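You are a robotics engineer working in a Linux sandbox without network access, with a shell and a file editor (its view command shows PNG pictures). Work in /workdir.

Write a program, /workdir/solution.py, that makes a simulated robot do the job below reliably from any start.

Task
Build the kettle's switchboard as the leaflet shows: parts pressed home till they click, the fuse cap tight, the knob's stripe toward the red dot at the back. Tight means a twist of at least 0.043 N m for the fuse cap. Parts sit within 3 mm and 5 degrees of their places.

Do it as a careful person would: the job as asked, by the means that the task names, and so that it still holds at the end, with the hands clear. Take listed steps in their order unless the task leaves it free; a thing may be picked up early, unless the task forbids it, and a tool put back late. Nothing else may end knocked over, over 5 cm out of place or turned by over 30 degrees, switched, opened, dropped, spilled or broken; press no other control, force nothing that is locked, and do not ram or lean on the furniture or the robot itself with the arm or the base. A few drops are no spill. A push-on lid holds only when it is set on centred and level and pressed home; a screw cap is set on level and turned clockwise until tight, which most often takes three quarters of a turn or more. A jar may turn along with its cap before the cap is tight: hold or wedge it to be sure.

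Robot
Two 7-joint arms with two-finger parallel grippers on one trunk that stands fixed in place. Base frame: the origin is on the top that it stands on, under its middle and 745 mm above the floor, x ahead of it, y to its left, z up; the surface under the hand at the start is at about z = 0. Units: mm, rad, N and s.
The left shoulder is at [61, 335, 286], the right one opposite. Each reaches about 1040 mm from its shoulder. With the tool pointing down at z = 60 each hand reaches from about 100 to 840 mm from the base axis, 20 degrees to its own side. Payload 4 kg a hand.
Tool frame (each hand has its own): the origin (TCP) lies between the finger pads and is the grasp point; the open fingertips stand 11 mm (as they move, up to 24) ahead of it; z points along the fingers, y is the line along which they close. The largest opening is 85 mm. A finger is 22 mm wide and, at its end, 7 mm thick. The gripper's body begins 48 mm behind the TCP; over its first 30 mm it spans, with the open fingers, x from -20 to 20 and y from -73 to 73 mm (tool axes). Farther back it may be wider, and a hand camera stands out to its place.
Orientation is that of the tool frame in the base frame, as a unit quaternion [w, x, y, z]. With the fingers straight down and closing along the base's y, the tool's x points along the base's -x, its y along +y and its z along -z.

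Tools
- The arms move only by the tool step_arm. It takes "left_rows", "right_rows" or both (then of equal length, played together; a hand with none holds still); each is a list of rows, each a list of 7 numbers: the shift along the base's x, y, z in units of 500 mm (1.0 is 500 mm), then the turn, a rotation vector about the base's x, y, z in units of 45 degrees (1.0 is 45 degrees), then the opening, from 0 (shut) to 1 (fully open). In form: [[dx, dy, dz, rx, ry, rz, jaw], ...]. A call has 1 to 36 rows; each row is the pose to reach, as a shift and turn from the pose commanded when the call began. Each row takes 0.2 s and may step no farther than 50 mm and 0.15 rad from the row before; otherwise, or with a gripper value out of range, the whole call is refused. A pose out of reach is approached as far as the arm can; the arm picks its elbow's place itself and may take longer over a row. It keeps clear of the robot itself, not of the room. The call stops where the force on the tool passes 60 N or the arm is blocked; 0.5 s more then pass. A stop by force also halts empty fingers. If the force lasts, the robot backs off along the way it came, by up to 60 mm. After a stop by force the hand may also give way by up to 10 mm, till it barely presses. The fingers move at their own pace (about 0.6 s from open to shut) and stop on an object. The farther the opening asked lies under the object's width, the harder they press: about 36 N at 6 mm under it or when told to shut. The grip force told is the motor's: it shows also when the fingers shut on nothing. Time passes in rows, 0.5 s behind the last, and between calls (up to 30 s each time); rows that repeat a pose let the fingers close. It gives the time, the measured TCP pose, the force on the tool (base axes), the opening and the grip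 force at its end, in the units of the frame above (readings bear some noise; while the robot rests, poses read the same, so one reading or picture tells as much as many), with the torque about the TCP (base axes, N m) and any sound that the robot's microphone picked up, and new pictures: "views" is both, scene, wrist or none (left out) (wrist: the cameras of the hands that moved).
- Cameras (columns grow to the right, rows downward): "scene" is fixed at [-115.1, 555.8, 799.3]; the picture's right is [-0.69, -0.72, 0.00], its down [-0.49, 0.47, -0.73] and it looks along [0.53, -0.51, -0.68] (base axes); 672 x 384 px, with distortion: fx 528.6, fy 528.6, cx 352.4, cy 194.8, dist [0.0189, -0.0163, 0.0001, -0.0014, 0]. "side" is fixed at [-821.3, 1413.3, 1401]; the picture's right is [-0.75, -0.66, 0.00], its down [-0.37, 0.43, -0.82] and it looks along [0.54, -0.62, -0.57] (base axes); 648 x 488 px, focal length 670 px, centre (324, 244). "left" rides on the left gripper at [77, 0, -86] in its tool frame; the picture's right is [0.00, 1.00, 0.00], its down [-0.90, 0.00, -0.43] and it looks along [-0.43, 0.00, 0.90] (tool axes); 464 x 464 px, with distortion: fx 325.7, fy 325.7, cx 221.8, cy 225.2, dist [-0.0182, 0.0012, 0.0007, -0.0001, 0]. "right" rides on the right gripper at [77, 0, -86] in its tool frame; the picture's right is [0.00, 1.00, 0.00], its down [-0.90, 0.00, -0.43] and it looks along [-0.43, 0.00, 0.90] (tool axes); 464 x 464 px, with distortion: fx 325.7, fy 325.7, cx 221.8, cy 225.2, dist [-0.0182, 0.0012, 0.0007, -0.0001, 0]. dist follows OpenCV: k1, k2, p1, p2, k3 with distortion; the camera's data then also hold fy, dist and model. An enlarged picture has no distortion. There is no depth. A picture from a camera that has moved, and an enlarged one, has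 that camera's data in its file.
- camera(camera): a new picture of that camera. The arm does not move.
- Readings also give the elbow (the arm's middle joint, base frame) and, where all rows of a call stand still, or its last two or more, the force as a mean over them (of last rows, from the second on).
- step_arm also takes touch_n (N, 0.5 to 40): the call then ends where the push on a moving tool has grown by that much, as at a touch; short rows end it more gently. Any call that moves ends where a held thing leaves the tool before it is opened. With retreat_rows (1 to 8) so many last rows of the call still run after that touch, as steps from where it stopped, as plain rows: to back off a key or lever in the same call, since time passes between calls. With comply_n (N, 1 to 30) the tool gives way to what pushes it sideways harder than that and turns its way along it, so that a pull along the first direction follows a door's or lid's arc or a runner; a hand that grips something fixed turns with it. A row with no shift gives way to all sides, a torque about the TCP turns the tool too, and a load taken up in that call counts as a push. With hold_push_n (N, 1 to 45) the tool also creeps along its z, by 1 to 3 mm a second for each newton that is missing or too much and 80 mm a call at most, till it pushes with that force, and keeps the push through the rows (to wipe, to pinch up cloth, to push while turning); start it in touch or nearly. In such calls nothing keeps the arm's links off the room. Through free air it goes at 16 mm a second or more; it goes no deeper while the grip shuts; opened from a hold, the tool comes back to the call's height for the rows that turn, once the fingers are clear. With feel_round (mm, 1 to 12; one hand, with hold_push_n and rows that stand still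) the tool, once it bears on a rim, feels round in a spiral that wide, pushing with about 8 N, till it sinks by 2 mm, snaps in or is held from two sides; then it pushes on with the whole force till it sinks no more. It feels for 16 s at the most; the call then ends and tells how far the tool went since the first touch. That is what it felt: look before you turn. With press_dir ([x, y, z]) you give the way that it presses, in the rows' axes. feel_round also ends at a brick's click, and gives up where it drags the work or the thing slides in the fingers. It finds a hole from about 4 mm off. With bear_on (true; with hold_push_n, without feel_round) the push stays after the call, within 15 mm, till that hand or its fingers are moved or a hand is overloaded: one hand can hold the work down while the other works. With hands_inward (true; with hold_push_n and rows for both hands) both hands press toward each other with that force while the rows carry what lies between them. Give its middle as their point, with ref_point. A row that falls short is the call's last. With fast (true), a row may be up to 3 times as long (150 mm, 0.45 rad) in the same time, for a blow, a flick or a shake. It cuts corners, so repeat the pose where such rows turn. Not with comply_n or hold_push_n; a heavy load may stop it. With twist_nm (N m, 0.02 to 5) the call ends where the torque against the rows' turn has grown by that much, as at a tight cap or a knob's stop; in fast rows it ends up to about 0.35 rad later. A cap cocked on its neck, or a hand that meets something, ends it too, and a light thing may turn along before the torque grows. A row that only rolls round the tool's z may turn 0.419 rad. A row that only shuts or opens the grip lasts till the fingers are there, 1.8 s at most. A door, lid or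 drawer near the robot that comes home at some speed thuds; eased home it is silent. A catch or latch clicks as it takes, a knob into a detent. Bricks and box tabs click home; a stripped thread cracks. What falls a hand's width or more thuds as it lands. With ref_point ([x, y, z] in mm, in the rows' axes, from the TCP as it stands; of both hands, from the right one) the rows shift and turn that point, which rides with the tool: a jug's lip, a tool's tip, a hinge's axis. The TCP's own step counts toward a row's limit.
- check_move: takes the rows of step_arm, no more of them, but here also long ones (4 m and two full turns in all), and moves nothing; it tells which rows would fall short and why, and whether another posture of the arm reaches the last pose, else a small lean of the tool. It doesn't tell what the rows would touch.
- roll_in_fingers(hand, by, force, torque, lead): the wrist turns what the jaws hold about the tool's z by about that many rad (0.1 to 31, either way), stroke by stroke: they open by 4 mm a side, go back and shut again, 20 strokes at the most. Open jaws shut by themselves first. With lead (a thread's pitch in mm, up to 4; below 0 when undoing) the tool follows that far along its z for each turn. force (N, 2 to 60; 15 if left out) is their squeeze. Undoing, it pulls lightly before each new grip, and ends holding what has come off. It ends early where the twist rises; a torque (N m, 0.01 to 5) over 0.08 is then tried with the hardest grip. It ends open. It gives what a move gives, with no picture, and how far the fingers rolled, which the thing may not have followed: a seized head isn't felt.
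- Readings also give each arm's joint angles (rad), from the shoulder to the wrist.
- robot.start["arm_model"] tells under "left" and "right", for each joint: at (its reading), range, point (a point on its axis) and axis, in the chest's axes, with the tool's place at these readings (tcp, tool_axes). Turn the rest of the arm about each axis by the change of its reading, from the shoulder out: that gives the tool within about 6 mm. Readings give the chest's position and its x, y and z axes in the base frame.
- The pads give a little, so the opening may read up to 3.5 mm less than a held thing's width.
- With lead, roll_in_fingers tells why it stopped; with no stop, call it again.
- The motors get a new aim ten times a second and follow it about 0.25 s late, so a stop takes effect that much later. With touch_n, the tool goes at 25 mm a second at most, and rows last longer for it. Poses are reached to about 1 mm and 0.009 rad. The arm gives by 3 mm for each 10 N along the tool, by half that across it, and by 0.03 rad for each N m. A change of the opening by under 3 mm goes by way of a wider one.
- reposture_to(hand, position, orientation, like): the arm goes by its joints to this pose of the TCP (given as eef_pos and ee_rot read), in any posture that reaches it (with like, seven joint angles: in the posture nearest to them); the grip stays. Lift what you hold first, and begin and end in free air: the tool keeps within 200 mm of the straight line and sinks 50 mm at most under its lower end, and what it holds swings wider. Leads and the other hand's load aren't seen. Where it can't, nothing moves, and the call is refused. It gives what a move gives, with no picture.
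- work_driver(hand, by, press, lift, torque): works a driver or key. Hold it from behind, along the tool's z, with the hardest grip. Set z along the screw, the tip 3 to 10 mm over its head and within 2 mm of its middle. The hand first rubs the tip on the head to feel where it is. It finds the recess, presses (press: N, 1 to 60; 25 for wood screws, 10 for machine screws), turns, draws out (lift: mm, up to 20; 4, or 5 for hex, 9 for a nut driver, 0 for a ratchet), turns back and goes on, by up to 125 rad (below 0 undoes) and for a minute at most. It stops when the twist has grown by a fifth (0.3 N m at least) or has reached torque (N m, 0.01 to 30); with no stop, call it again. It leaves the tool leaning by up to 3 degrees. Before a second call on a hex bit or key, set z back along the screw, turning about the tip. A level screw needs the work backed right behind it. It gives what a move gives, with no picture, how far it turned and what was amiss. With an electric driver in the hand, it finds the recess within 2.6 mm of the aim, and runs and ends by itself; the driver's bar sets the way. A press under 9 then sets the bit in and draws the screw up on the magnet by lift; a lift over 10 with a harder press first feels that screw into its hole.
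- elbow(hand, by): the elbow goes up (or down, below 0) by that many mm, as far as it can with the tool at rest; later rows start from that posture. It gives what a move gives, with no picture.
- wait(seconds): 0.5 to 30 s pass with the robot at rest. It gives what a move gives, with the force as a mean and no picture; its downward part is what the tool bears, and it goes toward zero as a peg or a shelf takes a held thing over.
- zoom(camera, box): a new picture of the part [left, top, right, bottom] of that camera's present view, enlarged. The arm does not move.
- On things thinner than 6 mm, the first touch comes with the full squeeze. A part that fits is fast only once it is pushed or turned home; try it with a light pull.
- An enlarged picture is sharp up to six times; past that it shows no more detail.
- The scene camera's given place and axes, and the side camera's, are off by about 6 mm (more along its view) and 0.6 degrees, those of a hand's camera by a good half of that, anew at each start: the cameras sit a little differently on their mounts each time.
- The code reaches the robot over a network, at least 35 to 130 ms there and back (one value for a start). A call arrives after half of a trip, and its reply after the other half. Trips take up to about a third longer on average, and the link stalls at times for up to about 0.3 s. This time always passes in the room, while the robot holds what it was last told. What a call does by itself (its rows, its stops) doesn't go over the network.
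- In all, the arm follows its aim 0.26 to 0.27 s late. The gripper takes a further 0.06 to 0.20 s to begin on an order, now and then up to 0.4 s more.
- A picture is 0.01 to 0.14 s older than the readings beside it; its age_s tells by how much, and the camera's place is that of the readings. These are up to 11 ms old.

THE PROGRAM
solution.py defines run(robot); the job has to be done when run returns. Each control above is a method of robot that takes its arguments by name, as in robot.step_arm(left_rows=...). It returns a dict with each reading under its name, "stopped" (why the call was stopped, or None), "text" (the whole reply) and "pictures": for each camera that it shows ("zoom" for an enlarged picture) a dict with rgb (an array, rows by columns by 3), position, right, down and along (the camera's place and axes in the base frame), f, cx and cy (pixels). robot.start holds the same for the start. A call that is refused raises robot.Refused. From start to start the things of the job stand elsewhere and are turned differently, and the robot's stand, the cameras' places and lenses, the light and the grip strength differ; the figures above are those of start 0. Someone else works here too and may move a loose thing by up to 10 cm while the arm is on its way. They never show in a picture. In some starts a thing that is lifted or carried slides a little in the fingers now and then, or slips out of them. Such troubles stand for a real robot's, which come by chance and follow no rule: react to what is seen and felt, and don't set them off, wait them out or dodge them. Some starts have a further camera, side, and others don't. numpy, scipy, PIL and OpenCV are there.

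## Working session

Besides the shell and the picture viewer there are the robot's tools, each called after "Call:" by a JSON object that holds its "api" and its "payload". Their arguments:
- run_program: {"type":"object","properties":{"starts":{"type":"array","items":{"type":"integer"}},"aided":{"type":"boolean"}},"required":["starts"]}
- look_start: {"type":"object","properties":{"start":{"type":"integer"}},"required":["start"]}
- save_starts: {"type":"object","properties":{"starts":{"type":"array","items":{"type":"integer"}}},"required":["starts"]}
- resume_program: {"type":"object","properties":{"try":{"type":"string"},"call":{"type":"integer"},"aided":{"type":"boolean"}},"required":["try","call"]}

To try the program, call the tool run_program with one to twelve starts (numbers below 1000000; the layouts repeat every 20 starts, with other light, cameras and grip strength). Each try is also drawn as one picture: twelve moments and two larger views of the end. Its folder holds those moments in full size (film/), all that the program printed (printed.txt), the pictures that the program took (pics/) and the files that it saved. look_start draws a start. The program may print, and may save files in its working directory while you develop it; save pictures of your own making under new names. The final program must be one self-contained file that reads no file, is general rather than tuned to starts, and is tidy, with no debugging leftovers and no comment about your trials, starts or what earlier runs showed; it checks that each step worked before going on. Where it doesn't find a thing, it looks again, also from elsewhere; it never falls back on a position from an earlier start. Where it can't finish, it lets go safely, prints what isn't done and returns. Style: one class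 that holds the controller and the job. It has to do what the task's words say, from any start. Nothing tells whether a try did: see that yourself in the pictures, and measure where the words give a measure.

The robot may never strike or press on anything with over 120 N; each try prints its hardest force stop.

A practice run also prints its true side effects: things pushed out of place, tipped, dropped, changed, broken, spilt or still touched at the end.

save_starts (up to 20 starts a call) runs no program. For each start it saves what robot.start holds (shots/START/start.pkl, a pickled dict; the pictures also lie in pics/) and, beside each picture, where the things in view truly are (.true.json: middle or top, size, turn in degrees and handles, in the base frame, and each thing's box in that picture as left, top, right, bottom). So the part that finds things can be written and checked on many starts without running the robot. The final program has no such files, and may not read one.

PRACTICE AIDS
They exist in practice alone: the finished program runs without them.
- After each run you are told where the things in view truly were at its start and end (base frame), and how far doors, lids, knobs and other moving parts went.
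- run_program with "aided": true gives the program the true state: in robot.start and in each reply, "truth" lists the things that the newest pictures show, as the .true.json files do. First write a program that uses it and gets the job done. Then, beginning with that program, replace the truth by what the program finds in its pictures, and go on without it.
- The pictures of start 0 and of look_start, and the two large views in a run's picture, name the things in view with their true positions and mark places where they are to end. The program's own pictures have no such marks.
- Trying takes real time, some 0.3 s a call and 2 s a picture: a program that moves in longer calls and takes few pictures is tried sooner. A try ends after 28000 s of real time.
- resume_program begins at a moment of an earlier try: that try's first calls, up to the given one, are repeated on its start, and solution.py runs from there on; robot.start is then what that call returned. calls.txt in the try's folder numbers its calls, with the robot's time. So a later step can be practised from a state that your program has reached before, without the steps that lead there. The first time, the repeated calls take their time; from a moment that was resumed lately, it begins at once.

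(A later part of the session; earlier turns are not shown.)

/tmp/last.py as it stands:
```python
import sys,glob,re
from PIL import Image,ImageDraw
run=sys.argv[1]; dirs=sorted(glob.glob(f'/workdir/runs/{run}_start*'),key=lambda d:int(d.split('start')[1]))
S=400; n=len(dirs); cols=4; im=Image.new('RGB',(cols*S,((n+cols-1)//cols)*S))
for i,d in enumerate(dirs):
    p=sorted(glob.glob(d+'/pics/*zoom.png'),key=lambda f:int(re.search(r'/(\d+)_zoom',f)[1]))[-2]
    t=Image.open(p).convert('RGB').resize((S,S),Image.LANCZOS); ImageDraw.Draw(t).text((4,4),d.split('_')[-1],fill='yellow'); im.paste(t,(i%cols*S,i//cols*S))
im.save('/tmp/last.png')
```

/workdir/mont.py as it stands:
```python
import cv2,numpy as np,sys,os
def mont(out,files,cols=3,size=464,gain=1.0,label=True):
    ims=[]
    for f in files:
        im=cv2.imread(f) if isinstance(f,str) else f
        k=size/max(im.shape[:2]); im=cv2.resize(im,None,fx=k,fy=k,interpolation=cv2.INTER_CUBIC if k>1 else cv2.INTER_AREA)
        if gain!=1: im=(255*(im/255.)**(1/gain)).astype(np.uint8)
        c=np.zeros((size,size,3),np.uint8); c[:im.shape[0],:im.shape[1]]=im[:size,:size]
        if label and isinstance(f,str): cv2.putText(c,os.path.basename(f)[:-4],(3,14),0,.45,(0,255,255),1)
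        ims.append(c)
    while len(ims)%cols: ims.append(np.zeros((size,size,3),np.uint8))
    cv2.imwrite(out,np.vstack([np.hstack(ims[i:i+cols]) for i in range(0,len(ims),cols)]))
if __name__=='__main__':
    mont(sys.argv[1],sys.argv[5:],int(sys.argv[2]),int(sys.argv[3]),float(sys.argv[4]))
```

Call:
{"api": "run_program", "payload": {"starts": [80,81,82,83,84,85,86,87,88,89,90,91], "aided": false}}

```text
start 80: the program ran to its end; ended at 601 s after 377 calls; force stops 0; side effects: none; picture: runs/049_start80/film.png
truly, at the start (base frame, mm): fuse middle [435.0, 300.0, 27.0], turned -90.0 degrees; fuse holder middle [531.0, 170.0, 19.0], turned -51.0 degrees; pilot lamp middle [224.0, -214.0, 26.0], turned -64.0 degrees; red switch middle [342.0, -228.0, 26.0], turned 14.0 degrees; three-pin socket middle [489.0, 315.0, 25.0], turned 88.0 degrees; white switch middle [198.0, 206.0, 26.0], turned -34.0 degrees; two-pin socket middle [483.0, 385.0, 16.0], turned 70.0 degrees; timer unit middle [443.0, -255.0, 30.0], turned 48.0 degrees; cover frame middle [255.0, -10.0, 24.0], turned -90.0 degrees; fuse cap middle [418.0, 328.0, 20.0], turned -97.0 degrees; timer knob middle [283.0, -394.0, 9.0], turned -89.0 degrees; night light middle [476.0, -362.0, 34.0], turned -108.0 degrees; switchboard case middle [380.0, -10.0, 34.0], turned -90.0 degrees; green work board middle [340.0, -10.0, 14.0], turned -90.0 degrees; leaflet middle [610.0, -110.0, 133.0], turned -90.0 degrees
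truly, at the end (base frame, mm): fuse middle [381.0, 91.0, 70.0], turned -120.0 degrees; fuse holder middle [380.0, 91.0, 58.0], turned -90.0 degrees; pilot lamp middle [381.0, 68.0, 56.0], turned -90.0 degrees; red switch middle [380.0, 46.0, 56.0], turned 90.0 degrees; three-pin socket middle [380.0, 12.0, 55.0], turned -90.0 degrees; white switch middle [380.0, -21.0, 56.0], turned -90.0 degrees; two-pin socket middle [380.0, -55.0, 55.0], turned -90.0 degrees; timer unit middle [380.0, -100.0, 60.0], turned -90.0 degrees; cover frame middle [380.0, -10.0, 64.0], turned -90.0 degrees; fuse cap middle [380.0, 91.0, 81.0], turned -98.0 degrees; timer knob middle [380.0, -100.0, 79.0], turned -91.0 degrees; night light middle [380.0, -55.0, 79.0], turned -90.0 degrees
The switchboard is built.

start 81: the program ran to its end; ended at 644 s after 397 calls; force stops 0; side effects: none; picture: runs/049_start81/film.png
truly, at the start (base frame, mm): fuse middle [435.0, 300.0, 27.0], turned -90.0 degrees; fuse holder middle [409.0, 221.0, 28.0], turned 47.0 degrees; pilot lamp middle [403.0, -190.0, 26.0], turned 104.0 degrees; red switch middle [281.0, -251.0, 26.0], turned -62.0 degrees; three-pin socket middle [355.0, 354.0, 25.0], turned 90.0 degrees; white switch middle [213.0, 225.0, 26.0], turned 146.0 degrees; two-pin socket middle [172.0, 28.0, 20.0], turned 81.0 degrees; timer unit middle [131.0, -258.0, 21.0], turned -10.0 degrees; cover frame middle [255.0, -10.0, 24.0], turned -90.0 degrees; fuse cap middle [335.0, 245.0, 20.0], turned -158.0 degrees; timer knob middle [299.0, -323.0, 18.0], turned -99.0 degrees; night light middle [383.0, -303.0, 34.0], turned -100.0 degrees; leaflet middle [610.0, -110.0, 133.0], turned -90.0 degrees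; switchboard case middle [380.0, -10.0, 34.0], turned -90.0 degrees; green work board middle [340.0, -10.0, 14.0], turned -90.0 degrees
truly, at the end (base frame, mm): fuse middle [380.0, 91.0, 70.0], turned -120.0 degrees; fuse holder middle [381.0, 91.0, 58.0], turned 90.0 degrees; pilot lamp middle [381.0, 68.0, 56.0], turned 90.0 degrees; red switch middle [381.0, 46.0, 56.0], turned -90.0 degrees; three-pin socket middle [380.0, 12.0, 55.0], turned -90.0 degrees; white switch middle [381.0, -22.0, 56.0], turned 90.0 degrees; two-pin socket middle [380.0, -55.0, 55.0], turned 90.0 degrees; timer unit middle [380.0, -100.0, 60.0], turned -90.0 degrees; cover frame middle [380.0, -10.0, 64.0], turned -90.0 degrees; fuse cap middle [381.0, 91.0, 81.0], turned -158.0 degrees; timer knob middle [380.0, -100.0, 79.0], turned -90.0 degrees; night light middle [380.0, -56.0, 79.0], turned -90.0 degrees
The switchboard is built.

start 82: the program ran to its end; ended at 774 s after 481 calls; force stops 0; side effects: none; picture: runs/049_start82/film.png
truly, at the start (base frame, mm): fuse middle [435.0, 200.0, 27.0], turned -90.0 degrees; fuse holder middle [258.0, 219.0, 28.0], turned -5.0 degrees; pilot lamp middle [374.0, -367.0, 26.0], turned 36.0 degrees; red switch middle [335.0, -295.0, 26.0], turned -72.0 degrees; three-pin socket middle [642.0, 141.0, 16.0], turned -100.0 degrees; white switch middle [299.0, 141.0, 26.0], turned -179.0 degrees; two-pin socket middle [531.0, 74.0, 16.0], turned 51.0 degrees; timer unit middle [169.0, -316.0, 26.0], turned -122.0 degrees; cover frame middle [255.0, -110.0, 24.0], turned -90.0 degrees; fuse cap middle [377.0, 285.0, 10.0], turned -1.0 degrees; timer knob middle [319.0, -387.0, 18.0], turned -117.0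 degrees; night light middle [333.0, -449.0, 34.0], turned 95.0 degrees; leaflet middle [606.0, -200.0, 133.0], turned -91.0 degrees; switchboard case middle [380.0, -110.0, 34.0], turned -90.0 degrees; green work board middle [340.0, -110.0, 14.0], turned -90.0 degrees
truly, at the end (base frame, mm): fuse middle [381.0, -9.0, 70.0], turned -128.0 degrees; fuse holder middle [381.0, -9.0, 58.0], turned -90.0 degrees; pilot lamp middle [381.0, -32.0, 56.0], turned 90.0 degrees; red switch middle [381.0, -55.0, 56.0], turned -90.0 degrees; three-pin socket middle [381.0, -88.0, 55.0], turned -90.0 degrees; white switch middle [381.0, -122.0, 56.0], turned 90.0 degrees; two-pin socket middle [381.0, -155.0, 55.0], turned 89.0 degrees; timer unit middle [381.0, -200.0, 60.0], turned -90.0 degrees; cover frame middle [381.0, -110.0, 64.0], turned -90.0 degrees; fuse cap middle [381.0, -9.0, 81.0], turned -19.0 degrees; timer knob middle [381.0, -200.0, 79.0], turned -92.0 degrees; night light middle [381.0, -155.0, 79.0], turned -91.0 degrees; steeping pan middle [295.0, 820.0, 25.0], turned -90.0 degrees
Trouble with the fuse cap: it does not enter its place.
The switchboard is built.

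start 83: the program ran to its end; ended at 698 s after 422 calls; force stops 0; side effects: none; picture: runs/049_start83/film.png
truly, at the start (base frame, mm): fuse middle [435.0, 200.0, 27.0], turned -90.0 degrees; fuse holder middle [152.0, -46.0, 19.0], turned 142.0 degrees; pilot lamp middle [505.0, -479.0, 21.0], turned 71.0 degrees; red switch middle [387.0, -305.0, 26.0], turned 130.0 degrees; three-pin socket middle [517.0, 275.0, 16.0], turned -17.0 degrees; white switch middle [199.0, 109.0, 26.0], turned 60.0 degrees; two-pin socket middle [340.0, 284.0, 20.0], turned 66.0 degrees; timer unit middle [165.0, -235.0, 25.0], turned -112.0 degrees; cover frame middle [255.0, -110.0, 24.0], turned -90.0 degrees; fuse cap middle [337.0, 134.0, 20.0], turned 55.0 degrees; timer knob middle [397.0, -418.0, 18.0], turned 133.0 degrees; night light middle [193.0, -429.0, 34.0], turned 103.0 degrees; leaflet middle [610.0, -210.0, 133.0], turned -90.0 degrees; switchboard case middle [380.0, -110.0, 34.0], turned -90.0 degrees; green work board middle [340.0, -110.0, 14.0], turned -90.0 degrees
truly, at the end (base frame, mm): fuse middle [380.0, -9.0, 70.0], turned -121.0 degrees; fuse holder middle [380.0, -9.0, 58.0], turned 90.0 degrees; pilot lamp middle [380.0, -32.0, 56.0], turned 90.0 degrees; red switch middle [380.0, -55.0, 56.0], turned -90.0 degrees; three-pin socket middle [380.0, -88.0, 55.0], turned -90.0 degrees; white switch middle [380.0, -122.0, 56.0], turned 90.0 degrees; two-pin socket middle [380.0, -155.0, 55.0], turned -90.0 degrees; timer unit middle [380.0, -200.0, 60.0], turned -90.0 degrees; cover frame middle [380.0, -110.0, 64.0], turned -90.0 degrees; fuse cap middle [380.0, -9.0, 81.0], turned 92.0 degrees; timer knob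 middle [380.0, -200.0, 79.0], turned -91.0 degrees; night light middle [380.0, -156.0, 80.0], turned -90.0 degrees
Trouble with the fuse holder: it is not where it was seen.
Trouble with the night light: it has left the fingers.
The switchboard is built.

start 84: the program ran to its end; ended at 595 s after 374 calls; force stops 0; side effects: none; picture: runs/049_start84/film.png
truly, at the start (base frame, mm): fuse middle [435.0, 200.0, 27.0], turned -90.0 degrees; fuse holder middle [326.0, 274.0, 19.0], turned 93.0 degrees; pilot lamp middle [339.0, -375.0, 26.0], turned -16.0 degrees; red switch middle [345.0, -310.0, 26.0], turned -90.0 degrees; three-pin socket middle [127.0, -16.0, 16.0], turned -42.0 degrees; white switch middle [322.0, 89.0, 26.0], turned 115.0 degrees; two-pin socket middle [262.0, 278.0, 20.0], turned -102.0 degrees; timer unit middle [310.0, -468.0, 30.0], turned -47.0 degrees; cover frame middle [255.0, -110.0, 24.0], turned -90.0 degrees; fuse cap middle [381.0, 174.0, 20.0], turned 100.0 degrees; timer knob middle [390.0, -403.0, 18.0], turned -111.0 degrees; night light middle [432.0, -327.0, 34.0], turned -141.0 degrees; switchboard case middle [380.0, -110.0, 34.0], turned -90.0 degrees; green work board middle [340.0, -110.0, 14.0], turned -90.0 degrees; leaflet middle [611.0, -132.0, 133.0], turned -90.0 degrees
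truly, at the end (base frame, mm): fuse middle [380.0, -9.0, 70.0], turned -105.0 degrees; fuse holder middle [380.0, -9.0, 58.0], turned 90.0 degrees; pilot lamp middle [381.0, -32.0, 56.0], turned 90.0 degrees; red switch middle [380.0, -54.0, 56.0], turned -90.0 degrees; three-pin socket middle [380.0, -88.0, 55.0], turned -90.0 degrees; white switch middle [380.0, -121.0, 56.0], turned 90.0 degrees; two-pin socket middle [380.0, -155.0, 55.0], turned -90.0 degrees; timer unit middle [380.0, -200.0, 60.0], turned -90.0 degrees; cover frame middle [380.0, -110.0, 64.0], turned -90.0 degrees; fuse cap middle [380.0, -9.0, 81.0], turned 72.0 degrees; timer knob middle [380.0, -200.0, 79.0], turned -90.0 degrees; night light middle [380.0, -155.0, 79.0], turned -90.0 degrees; steeping pan middle [295.0, 820.0, 25.0], turned -90.0 degrees
The switchboard is built.

start 85: the program ran to its end; ended at 684 s after 423 calls; force stops 0; side effects: none; picture: runs/049_start85/film.png
truly, at the start (base frame, mm): fuse middle [385.0, 200.0, 27.0], turned -90.0 degrees; fuse holder middle [78.0, 110.0, 19.0], turned -146.0 degrees; pilot lamp middle [190.0, -337.0, 26.0], turned -38.0 degrees; red switch middle [303.0, -280.0, 26.0], turned -109.0 degrees; three-pin socket middle [178.0, 166.0, 25.0], turned -112.0 degrees; white switch middle [188.0, 86.0, 26.0], turned -175.0 degrees; two-pin socket middle [180.0, 233.0, 25.0], turned 177.0 degrees; timer unit middle [312.0, -345.0, 30.0], turned -61.0 degrees; cover frame middle [205.0, -110.0, 24.0], turned -90.0 degrees; fuse cap middle [257.0, 213.0, 20.0], turned 111.0 degrees; timer knob middle [404.0, -335.0, 18.0], turned -52.0 degrees; night light middle [409.0, -517.0, 25.0], turned -159.0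 degrees; leaflet middle [559.0, -197.0, 133.0], turned -90.0 degrees; switchboard case middle [330.0, -110.0, 34.0], turned -90.0 degrees; green work board middle [290.0, -110.0, 14.0], turned -90.0 degrees
truly, at the end (base frame, mm): fuse middle [330.0, -9.0, 70.0], turned -120.0 degrees; fuse holder middle [330.0, -9.0, 58.0], turned -90.0 degrees; pilot lamp middle [330.0, -32.0, 56.0], turned -90.0 degrees; red switch middle [330.0, -54.0, 56.0], turned -90.0 degrees; three-pin socket middle [330.0, -88.0, 55.0], turned -90.0 degrees; white switch middle [330.0, -122.0, 56.0], turned 90.0 degrees; two-pin socket middle [330.0, -155.0, 55.0], turned -90.0 degrees; timer unit middle [330.0, -200.0, 60.0], turned -90.0 degrees; cover frame middle [330.0, -110.0, 64.0], turned -90.0 degrees; fuse cap middle [330.0, -9.0, 81.0], turned 98.0 degrees; timer knob middle [330.0, -200.0, 79.0], turned -90.0 degrees; night light middle [330.0, -155.0, 79.0], turned -90.0 degrees; steeping pan middle [245.0, 820.0, 25.0], turned -90.0 degrees
Trouble with the three-pin socket: it has left the fingers.
Trouble with the three-pin socket: it is not where it was seen.
The switchboard is built.

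start 86: the program ran to its end; ended at 627 s after 390 calls; force stops 0; side effects: none; picture: runs/049_start86/film.png
truly, at the start (base frame, mm): fuse middle [385.0, 200.0, 27.0], turned -90.0 degrees; fuse holder middle [398.0, 127.0, 28.0], turned -151.0 degrees; pilot lamp middle [104.0, -30.0, 17.0], turned 4.0 degrees; red switch middle [321.0, -311.0, 26.0], turned 46.0 degrees; three-pin socket middle [379.0, 286.0, 16.0], turned -31.0 degrees; white switch middle [155.0, 49.0, 26.0], turned -158.0 degrees; two-pin socket middle [115.0, 189.0, 20.0], turned 22.0 degrees; timer unit middle [400.0, -327.0, 30.0], turned -73.0 degrees; cover frame middle [205.0, -110.0, 24.0], turned -90.0 degrees; fuse cap middle [229.0, 142.0, 20.0], turned -177.0 degrees; timer knob middle [343.0, -415.0, 18.0], turned 131.0 degrees; night light middle [287.0, -472.0, 34.0], turned -175.0 degrees; switchboard case middle [330.0, -110.0, 34.0], turned -90.0 degrees; green work board middle [290.0, -110.0, 14.0], turned -90.0 degrees; leaflet middle [564.0, -281.0, 133.0], turned -91.0 degrees
truly, at the end (base frame, mm): fuse middle [331.0, -9.0, 70.0], turned -90.0 degrees; fuse holder middle [330.0, -9.0, 58.0], turned -90.0 degrees; pilot lamp middle [331.0, -32.0, 56.0], turned -90.0 degrees; red switch middle [330.0, -54.0, 56.0], turned 90.0 degrees; three-pin socket middle [330.0, -88.0, 55.0], turned -90.0 degrees; white switch middle [331.0, -121.0, 56.0], turned 90.0 degrees; two-pin socket middle [330.0, -155.0, 55.0], turned -90.0 degrees; timer unit middle [330.0, -200.0, 60.0], turned -90.0 degrees; cover frame middle [330.0, -110.0, 64.0], turned -90.0 degrees; fuse cap middle [330.0, -9.0, 81.0], turned 110.0 degrees; timer knob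 middle [330.0, -200.0, 79.0], turned -91.0 degrees; night light middle [330.0, -155.0, 79.0], turned -90.0 degrees; steeping pan middle [245.0, 820.0, 25.0], turned -90.0 degrees; leaflet middle [564.0, -281.0, 133.0], turned -91.0 degrees
The switchboard is built.

start 87: the program ran to its end; ended at 641 s after 399 calls; force stops 0; side effects: none; picture: runs/049_start87/film.png
truly, at the start (base frame, mm): fuse middle [435.0, 350.0, 27.0], turned -90.0 degrees; fuse holder middle [400.0, 361.0, 28.0], turned -179.0 degrees; pilot lamp middle [336.0, -294.0, 26.0], turned -65.0 degrees; red switch middle [378.0, -222.0, 26.0], turned -167.0 degrees; three-pin socket middle [158.0, 106.0, 16.0], turned -57.0 degrees; white switch middle [168.0, 229.0, 17.0], turned -31.0 degrees; two-pin socket middle [576.0, 300.0, 16.0], turned 174.0 degrees; timer unit middle [303.0, -142.0, 30.0], turned 151.0 degrees; cover frame middle [255.0, 40.0, 24.0], turned -90.0 degrees; fuse cap middle [261.0, 304.0, 20.0], turned 144.0 degrees; timer knob middle [272.0, -328.0, 18.0], turned -157.0 degrees; night light middle [401.0, -365.0, 25.0], turned 173.0 degrees; switchboard case middle [380.0, 40.0, 34.0], turned -90.0 degrees; green work board middle [340.0, 40.0, 14.0], turned -90.0 degrees; leaflet middle [608.0, -65.0, 133.0], turned -91.0 degrees
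truly, at the end (base frame, mm): fuse middle [381.0, 141.0, 70.0], turned -118.0 degrees; fuse holder middle [380.0, 141.0, 58.0], turned 90.0 degrees; pilot lamp middle [380.0, 118.0, 56.0], turned -90.0 degrees; red switch middle [381.0, 96.0, 56.0], turned -90.0 degrees; three-pin socket middle [380.0, 62.0, 55.0], turned -90.0 degrees; white switch middle [381.0, 29.0, 56.0], turned -90.0 degrees; two-pin socket middle [380.0, -5.0, 55.0], turned 90.0 degrees; timer unit middle [380.0, -50.0, 60.0], turned -90.0 degrees; cover frame middle [380.0, 40.0, 64.0], turned -90.0 degrees; fuse cap middle [380.0, 141.0, 81.0], turned 121.0 degrees; timer knob middle [380.0, -50.0, 79.0], turned -89.0 degrees; night light middle [380.0, -5.0, 79.0], turned -90.0 degrees
The switchboard is built.

start 88: the program ran to its end; ended at 623 s after 389 calls; force stops 0; side effects: none; picture: runs/049_start88/film.png
truly, at the start (base frame, mm): fuse middle [435.0, 200.0, 27.0], turned -90.0 degrees; fuse holder middle [259.0, 151.0, 28.0], turned 2.0 degrees; pilot lamp middle [432.0, -508.0, 17.0], turned -152.0 degrees; red switch middle [357.0, -285.0, 26.0], turned 17.0 degrees; three-pin socket middle [528.0, 108.0, 16.0], turned -25.0 degrees; white switch middle [266.0, 75.0, 26.0], turned 165.0 degrees; two-pin socket middle [414.0, 255.0, 25.0], turned -91.0 degrees; timer unit middle [326.0, -432.0, 30.0], turned -142.0 degrees; cover frame middle [255.0, -110.0, 24.0], turned -90.0 degrees; fuse cap middle [292.0, 284.0, 11.0], turned 55.0 degrees; timer knob middle [415.0, -350.0, 18.0], turned -144.0 degrees; night light middle [134.0, -360.0, 23.0], turned 175.0 degrees; leaflet middle [609.0, -241.0, 133.0], turned -89.0 degrees; switchboard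 case middle [380.0, -110.0, 34.0], turned -90.0 degrees; green work board middle [340.0, -110.0, 14.0], turned -90.0 degrees
truly, at the end (base frame, mm): fuse middle [380.0, -9.0, 70.0], turned -90.0 degrees; fuse holder middle [380.0, -9.0, 58.0], turned -90.0 degrees; pilot lamp middle [381.0, -32.0, 56.0], turned -91.0 degrees; red switch middle [381.0, -54.0, 56.0], turned 90.0 degrees; three-pin socket middle [380.0, -88.0, 55.0], turned -90.0 degrees; white switch middle [381.0, -121.0, 56.0], turned 90.0 degrees; two-pin socket middle [380.0, -155.0, 55.0], turned -90.0 degrees; timer unit middle [380.0, -200.0, 60.0], turned -90.0 degrees; cover frame middle [380.0, -110.0, 64.0], turned -90.0 degrees; fuse cap middle [380.0, -9.0, 81.0], turned 39.0 degrees; timer knob middle [380.0, -200.0, 79.0], turned -89.0 degrees; night light middle [380.0, -155.0, 80.0], turned 90.0 degrees; steeping pan middle [295.0, 820.0, 25.0], turned -90.0 degrees
The switchboard is built.

start 89: the program ran to its end; ended at 644 s after 395 calls; force stops 0; side effects: none; picture: runs/049_start89/film.png
truly, at the start (base frame, mm): fuse middle [385.0, 200.0, 27.0], turned -90.0 degrees; fuse holder middle [433.0, 153.0, 28.0], turned -99.0 degrees; pilot lamp middle [505.0, -469.0, 17.0], turned 56.0 degrees; red switch middle [227.0, -266.0, 26.0], turned -64.0 degrees; three-pin socket middle [98.0, -184.0, 16.0], turned -105.0 degrees; white switch middle [163.0, 115.0, 26.0], turned 164.0 degrees; two-pin socket middle [302.0, 281.0, 20.0], turned -131.0 degrees; timer unit middle [290.0, -459.0, 30.0], turned 57.0 degrees; cover frame middle [205.0, -110.0, 24.0], turned -90.0 degrees; fuse cap middle [338.0, 159.0, 20.0], turned 144.0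 degrees; timer knob middle [338.0, -394.0, 18.0], turned -26.0 degrees; night light middle [426.0, -301.0, 34.0], turned -81.0 degrees; switchboard case middle [330.0, -110.0, 34.0], turned -90.0 degrees; green work board middle [290.0, -110.0, 14.0], turned -90.0 degrees; leaflet middle [560.0, -210.0, 133.0], turned -90.0 degrees
truly, at the end (base frame, mm): fuse middle [330.0, -9.0, 70.0], turned -90.0 degrees; fuse holder middle [330.0, -9.0, 58.0], turned -90.0 degrees; pilot lamp middle [330.0, -32.0, 56.0], turned 91.0 degrees; red switch middle [330.0, -54.0, 56.0], turned -90.0 degrees; three-pin socket middle [330.0, -88.0, 55.0], turned -90.0 degrees; white switch middle [330.0, -121.0, 56.0], turned 90.0 degrees; two-pin socket middle [330.0, -155.0, 55.0], turned 90.0 degrees; timer unit middle [330.0, -200.0, 60.0], turned -90.0 degrees; cover frame middle [330.0, -110.0, 64.0], turned -90.0 degrees; fuse cap middle [330.0, -9.0, 81.0], turned 93.0 degrees; timer knob middle [330.0, -200.0, 79.0], turned -90.0 degrees; night light middle [330.0, -155.0, 79.0], turned -90.0 degrees; steeping pan middle [245.0, 820.0, 25.0], turned -90.0 degrees
Trouble with the timer knob: it has left the fingers.
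The switchboard is built.

start 90: the program ran to its end; ended at 820 s after 487 calls; force stops 0; side effects: none; picture: runs/049_start90/film.png
truly, at the start (base frame, mm): fuse middle [385.0, 250.0, 27.0], turned -90.0 degrees; fuse holder middle [512.0, 69.0, 19.0], turned 79.0 degrees; pilot lamp middle [113.0, 3.0, 17.0], turned 161.0 degrees; red switch middle [363.0, -241.0, 26.0], turned -117.0 degrees; three-pin socket middle [50.0, 208.0, 16.0], turned -37.0 degrees; white switch middle [223.0, 179.0, 26.0], turned -14.0 degrees; two-pin socket middle [414.0, 321.0, 22.0], turned -54.0 degrees; timer unit middle [120.0, -108.0, 26.0], turned -46.0 degrees; cover frame middle [205.0, -60.0, 24.0], turned -90.0 degrees; fuse cap middle [309.0, 276.0, 20.0], turned -84.0 degrees; timer knob middle [350.0, -323.0, 18.0], turned 37.0 degrees; night light middle [466.0, -504.0, 23.0], turned 128.0 degrees; switchboard case middle [330.0, -60.0, 34.0], turned -90.0 degrees; leaflet middle [558.0, -167.0, 133.0], turned -88.0 degrees; green work board middle [290.0, -60.0, 14.0], turned -90.0 degrees
truly, at the end (base frame, mm): fuse middle [330.0, 41.0, 70.0], turned -119.0 degrees; pilot lamp middle [330.0, 19.0, 56.0], turned 90.0 degrees; red switch middle [330.0, -4.0, 56.0], turned -90.0 degrees; three-pin socket middle [330.0, -38.0, 55.0], turned -90.0 degrees; white switch middle [330.0, -71.0, 56.0], turned -90.0 degrees; two-pin socket middle [330.0, -105.0, 55.0], turned -90.0 degrees; timer unit middle [330.0, -149.0, 60.0], turned -90.0 degrees; cover frame middle [330.0, -60.0, 64.0], turned -90.0 degrees; fuse cap middle [330.0, 41.0, 81.0], turned -111.0 degrees; timer knob middle [330.0, -149.0, 79.0], turned -90.0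 degrees; night light middle [330.0, -105.0, 79.0], turned 90.0 degrees
Trouble with the fuse cap: it is not where it was seen.
Trouble with the fuse cap: it is not where it was seen.
The switchboard is built.

start 91: the program ran to its end; ended at 876 s after 490 calls; force stops 0; side effects: none; picture: runs/049_start91/film.png
truly, at the start (base frame, mm): fuse middle [385.0, 350.0, 27.0], turned -90.0 degrees; fuse holder middle [99.0, 65.0, 19.0], turned 77.0 degrees; pilot lamp middle [115.0, -133.0, 11.0], turned 31.0 degrees; red switch middle [266.0, -134.0, 26.0], turned 89.0 degrees; three-pin socket middle [306.0, 267.0, 25.0], turned 58.0 degrees; white switch middle [109.0, 197.0, 11.0], turned 0.0 degrees; two-pin socket middle [382.0, 438.0, 16.0], turned -139.0 degrees; timer unit middle [56.0, -220.0, 21.0], turned 179.0 degrees; cover frame middle [205.0, 40.0, 24.0], turned -90.0 degrees; fuse cap middle [302.0, 407.0, 20.0], turned 113.0 degrees; timer knob middle [226.0, -323.0, 18.0], turned -70.0 degrees; night light middle [416.0, -168.0, 34.0], turned 133.0 degrees; switchboard case middle [330.0, 40.0, 34.0], turned -90.0 degrees; green work board middle [290.0, 40.0, 14.0], turned -90.0 degrees; leaflet middle [560.0, -60.0, 133.0], turned -90.0 degrees
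truly, at the end (base frame, mm): fuse middle [330.0, 141.0, 70.0], turned -125.0 degrees; fuse holder middle [330.0, 141.0, 58.0], turned 90.0 degrees; pilot lamp middle [330.0, 118.0, 56.0], turned 89.0 degrees; red switch middle [330.0, 96.0, 56.0], turned 90.0 degrees; three-pin socket middle [330.0, 62.0, 55.0], turned -90.0 degrees; white switch middle [331.0, 29.0, 56.0], turned -90.0 degrees; two-pin socket middle [330.0, -5.0, 55.0], turned 90.0 degrees; timer unit middle [330.0, -50.0, 60.0], turned -90.0 degrees; cover frame middle [330.0, 40.0, 64.0], turned -90.0 degrees; fuse cap middle [330.0, 141.0, 81.0], turned 96.0 degrees; timer knob middle [330.0, -50.0, 79.0], turned -92.0 degrees; night light middle [330.0, -5.0, 79.0], turned 90.0 degrees
Trouble with the three-pin socket: the fingers did not close on it as they should.
Trouble with the white switch: the way to it is barred.
The switchboard is built.
```

```bash
cd /workdir; cmp solution.py runs/049_start91/solution.py && echo same; python3 /tmp/last.py 049; grep -c roll runs/049_start*/calls.txt | tr '\n' ' '; A=$(ls runs/049_start90/pics/*zoom.png | tail -19 | head -4); N=$(ls runs/049_start82/pics/*zoom.png | tail -52 | head -36 | awk 'NR%2==0'); python3 mont.py /tmp/m.png 8 195 1.3 $A $N
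```

```text
same
runs/049_start80/calls.txt:1 runs/049_start81/calls.txt:1 runs/049_start82/calls.txt:1 runs/049_start83/calls.txt:1 runs/049_start84/calls.txt:1 runs/049_start85/calls.txt:1 runs/049_start86/calls.txt:1 runs/049_start87/calls.txt:1 runs/049_start88/calls.txt:1 runs/049_start89/calls.txt:1 runs/049_start90/calls.txt:1 runs/049_start91/calls.txt:1 
```

View /tmp/last.png

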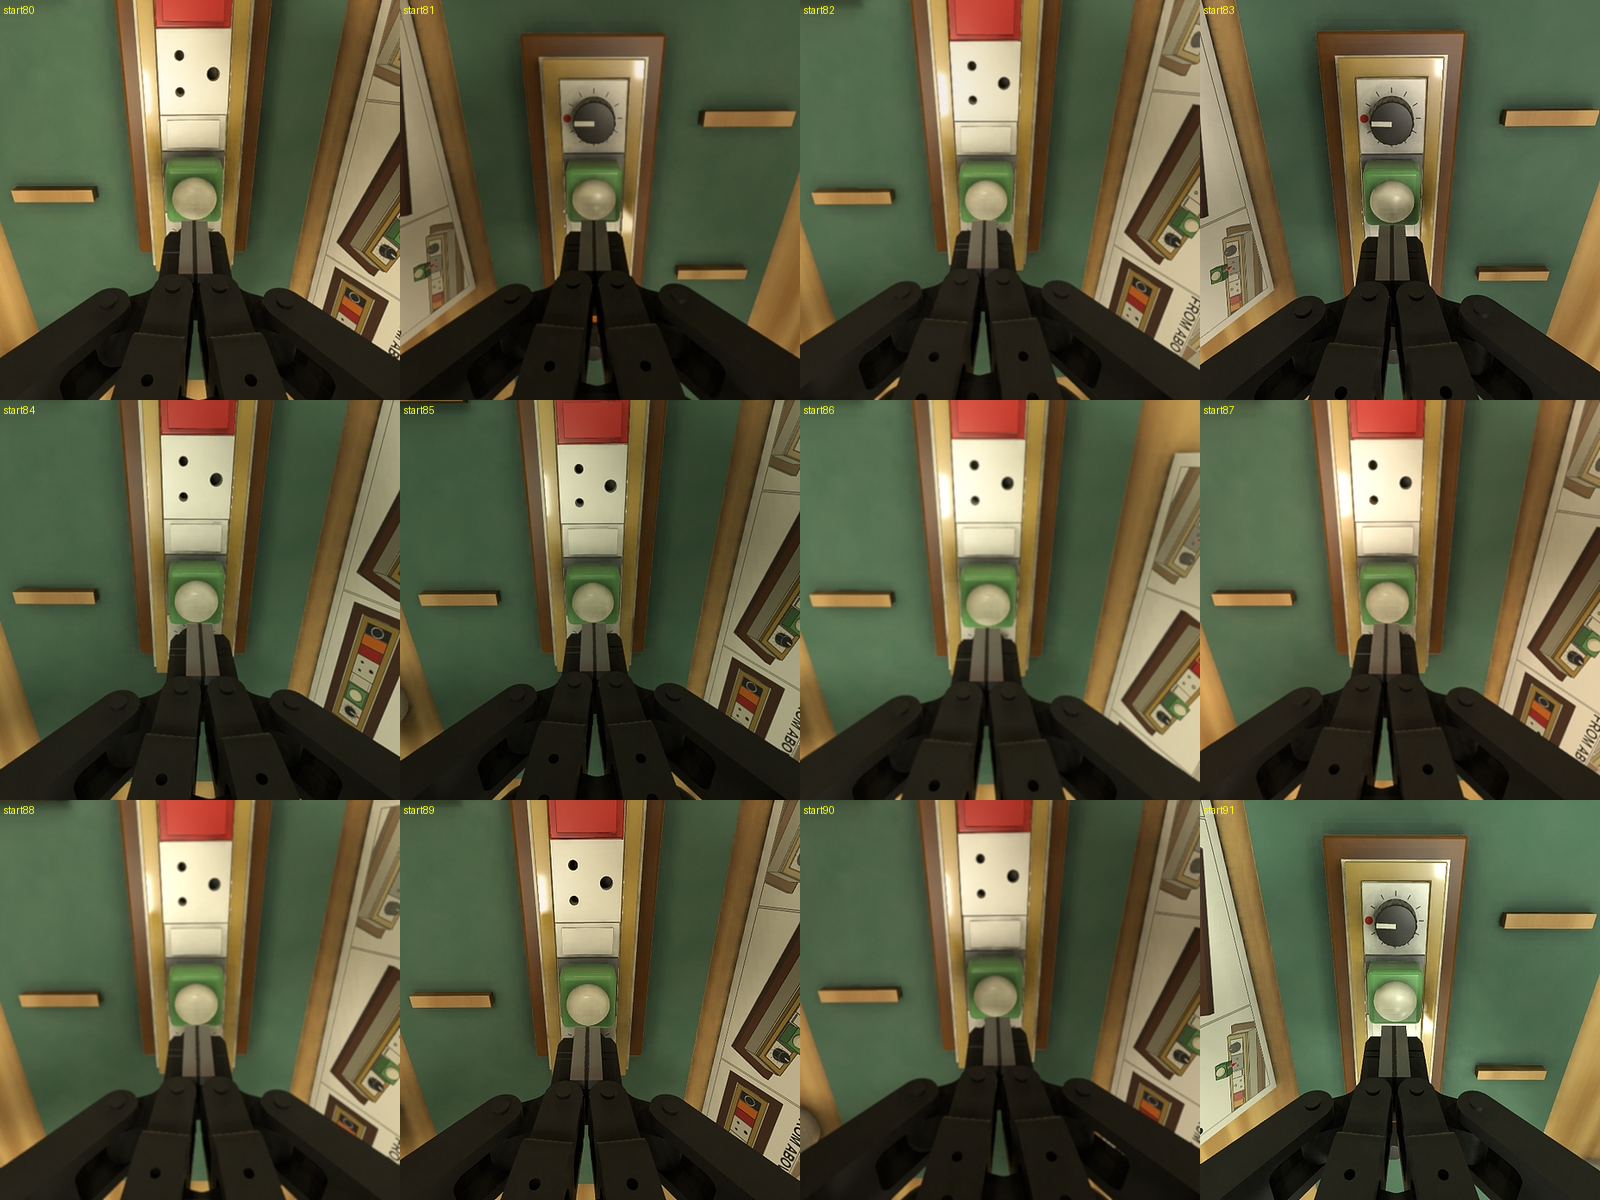

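View /tmp/m.png

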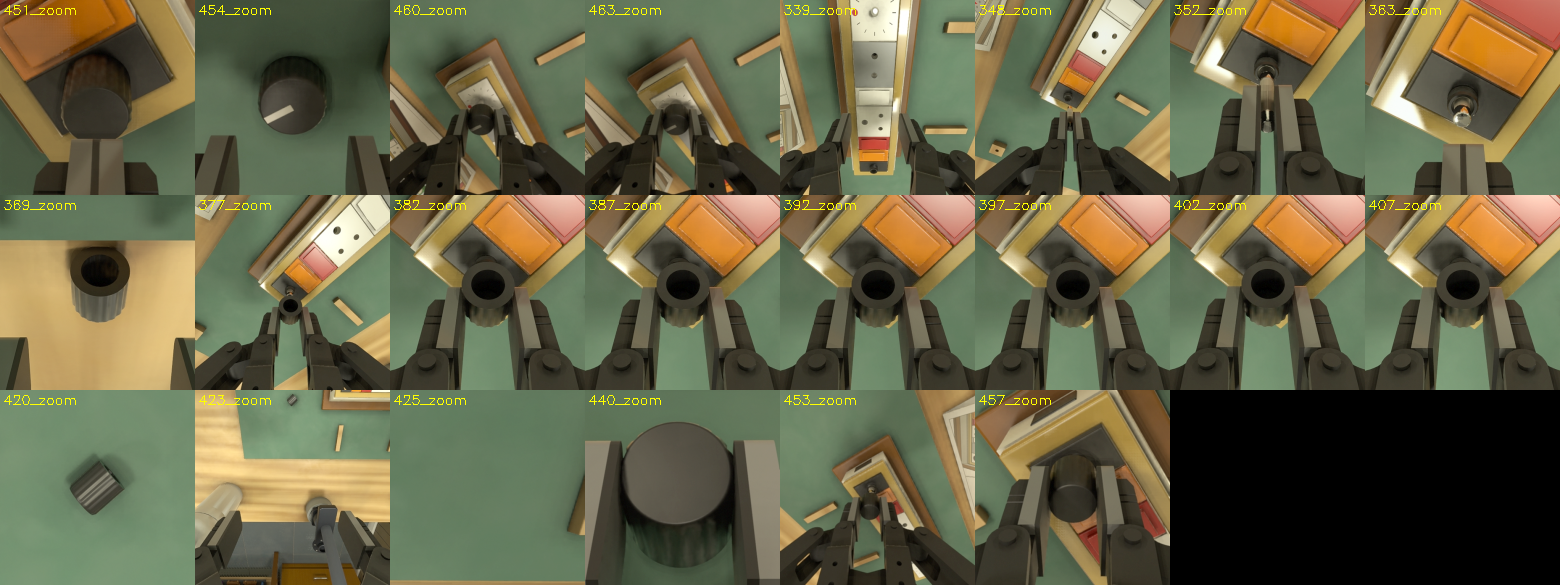

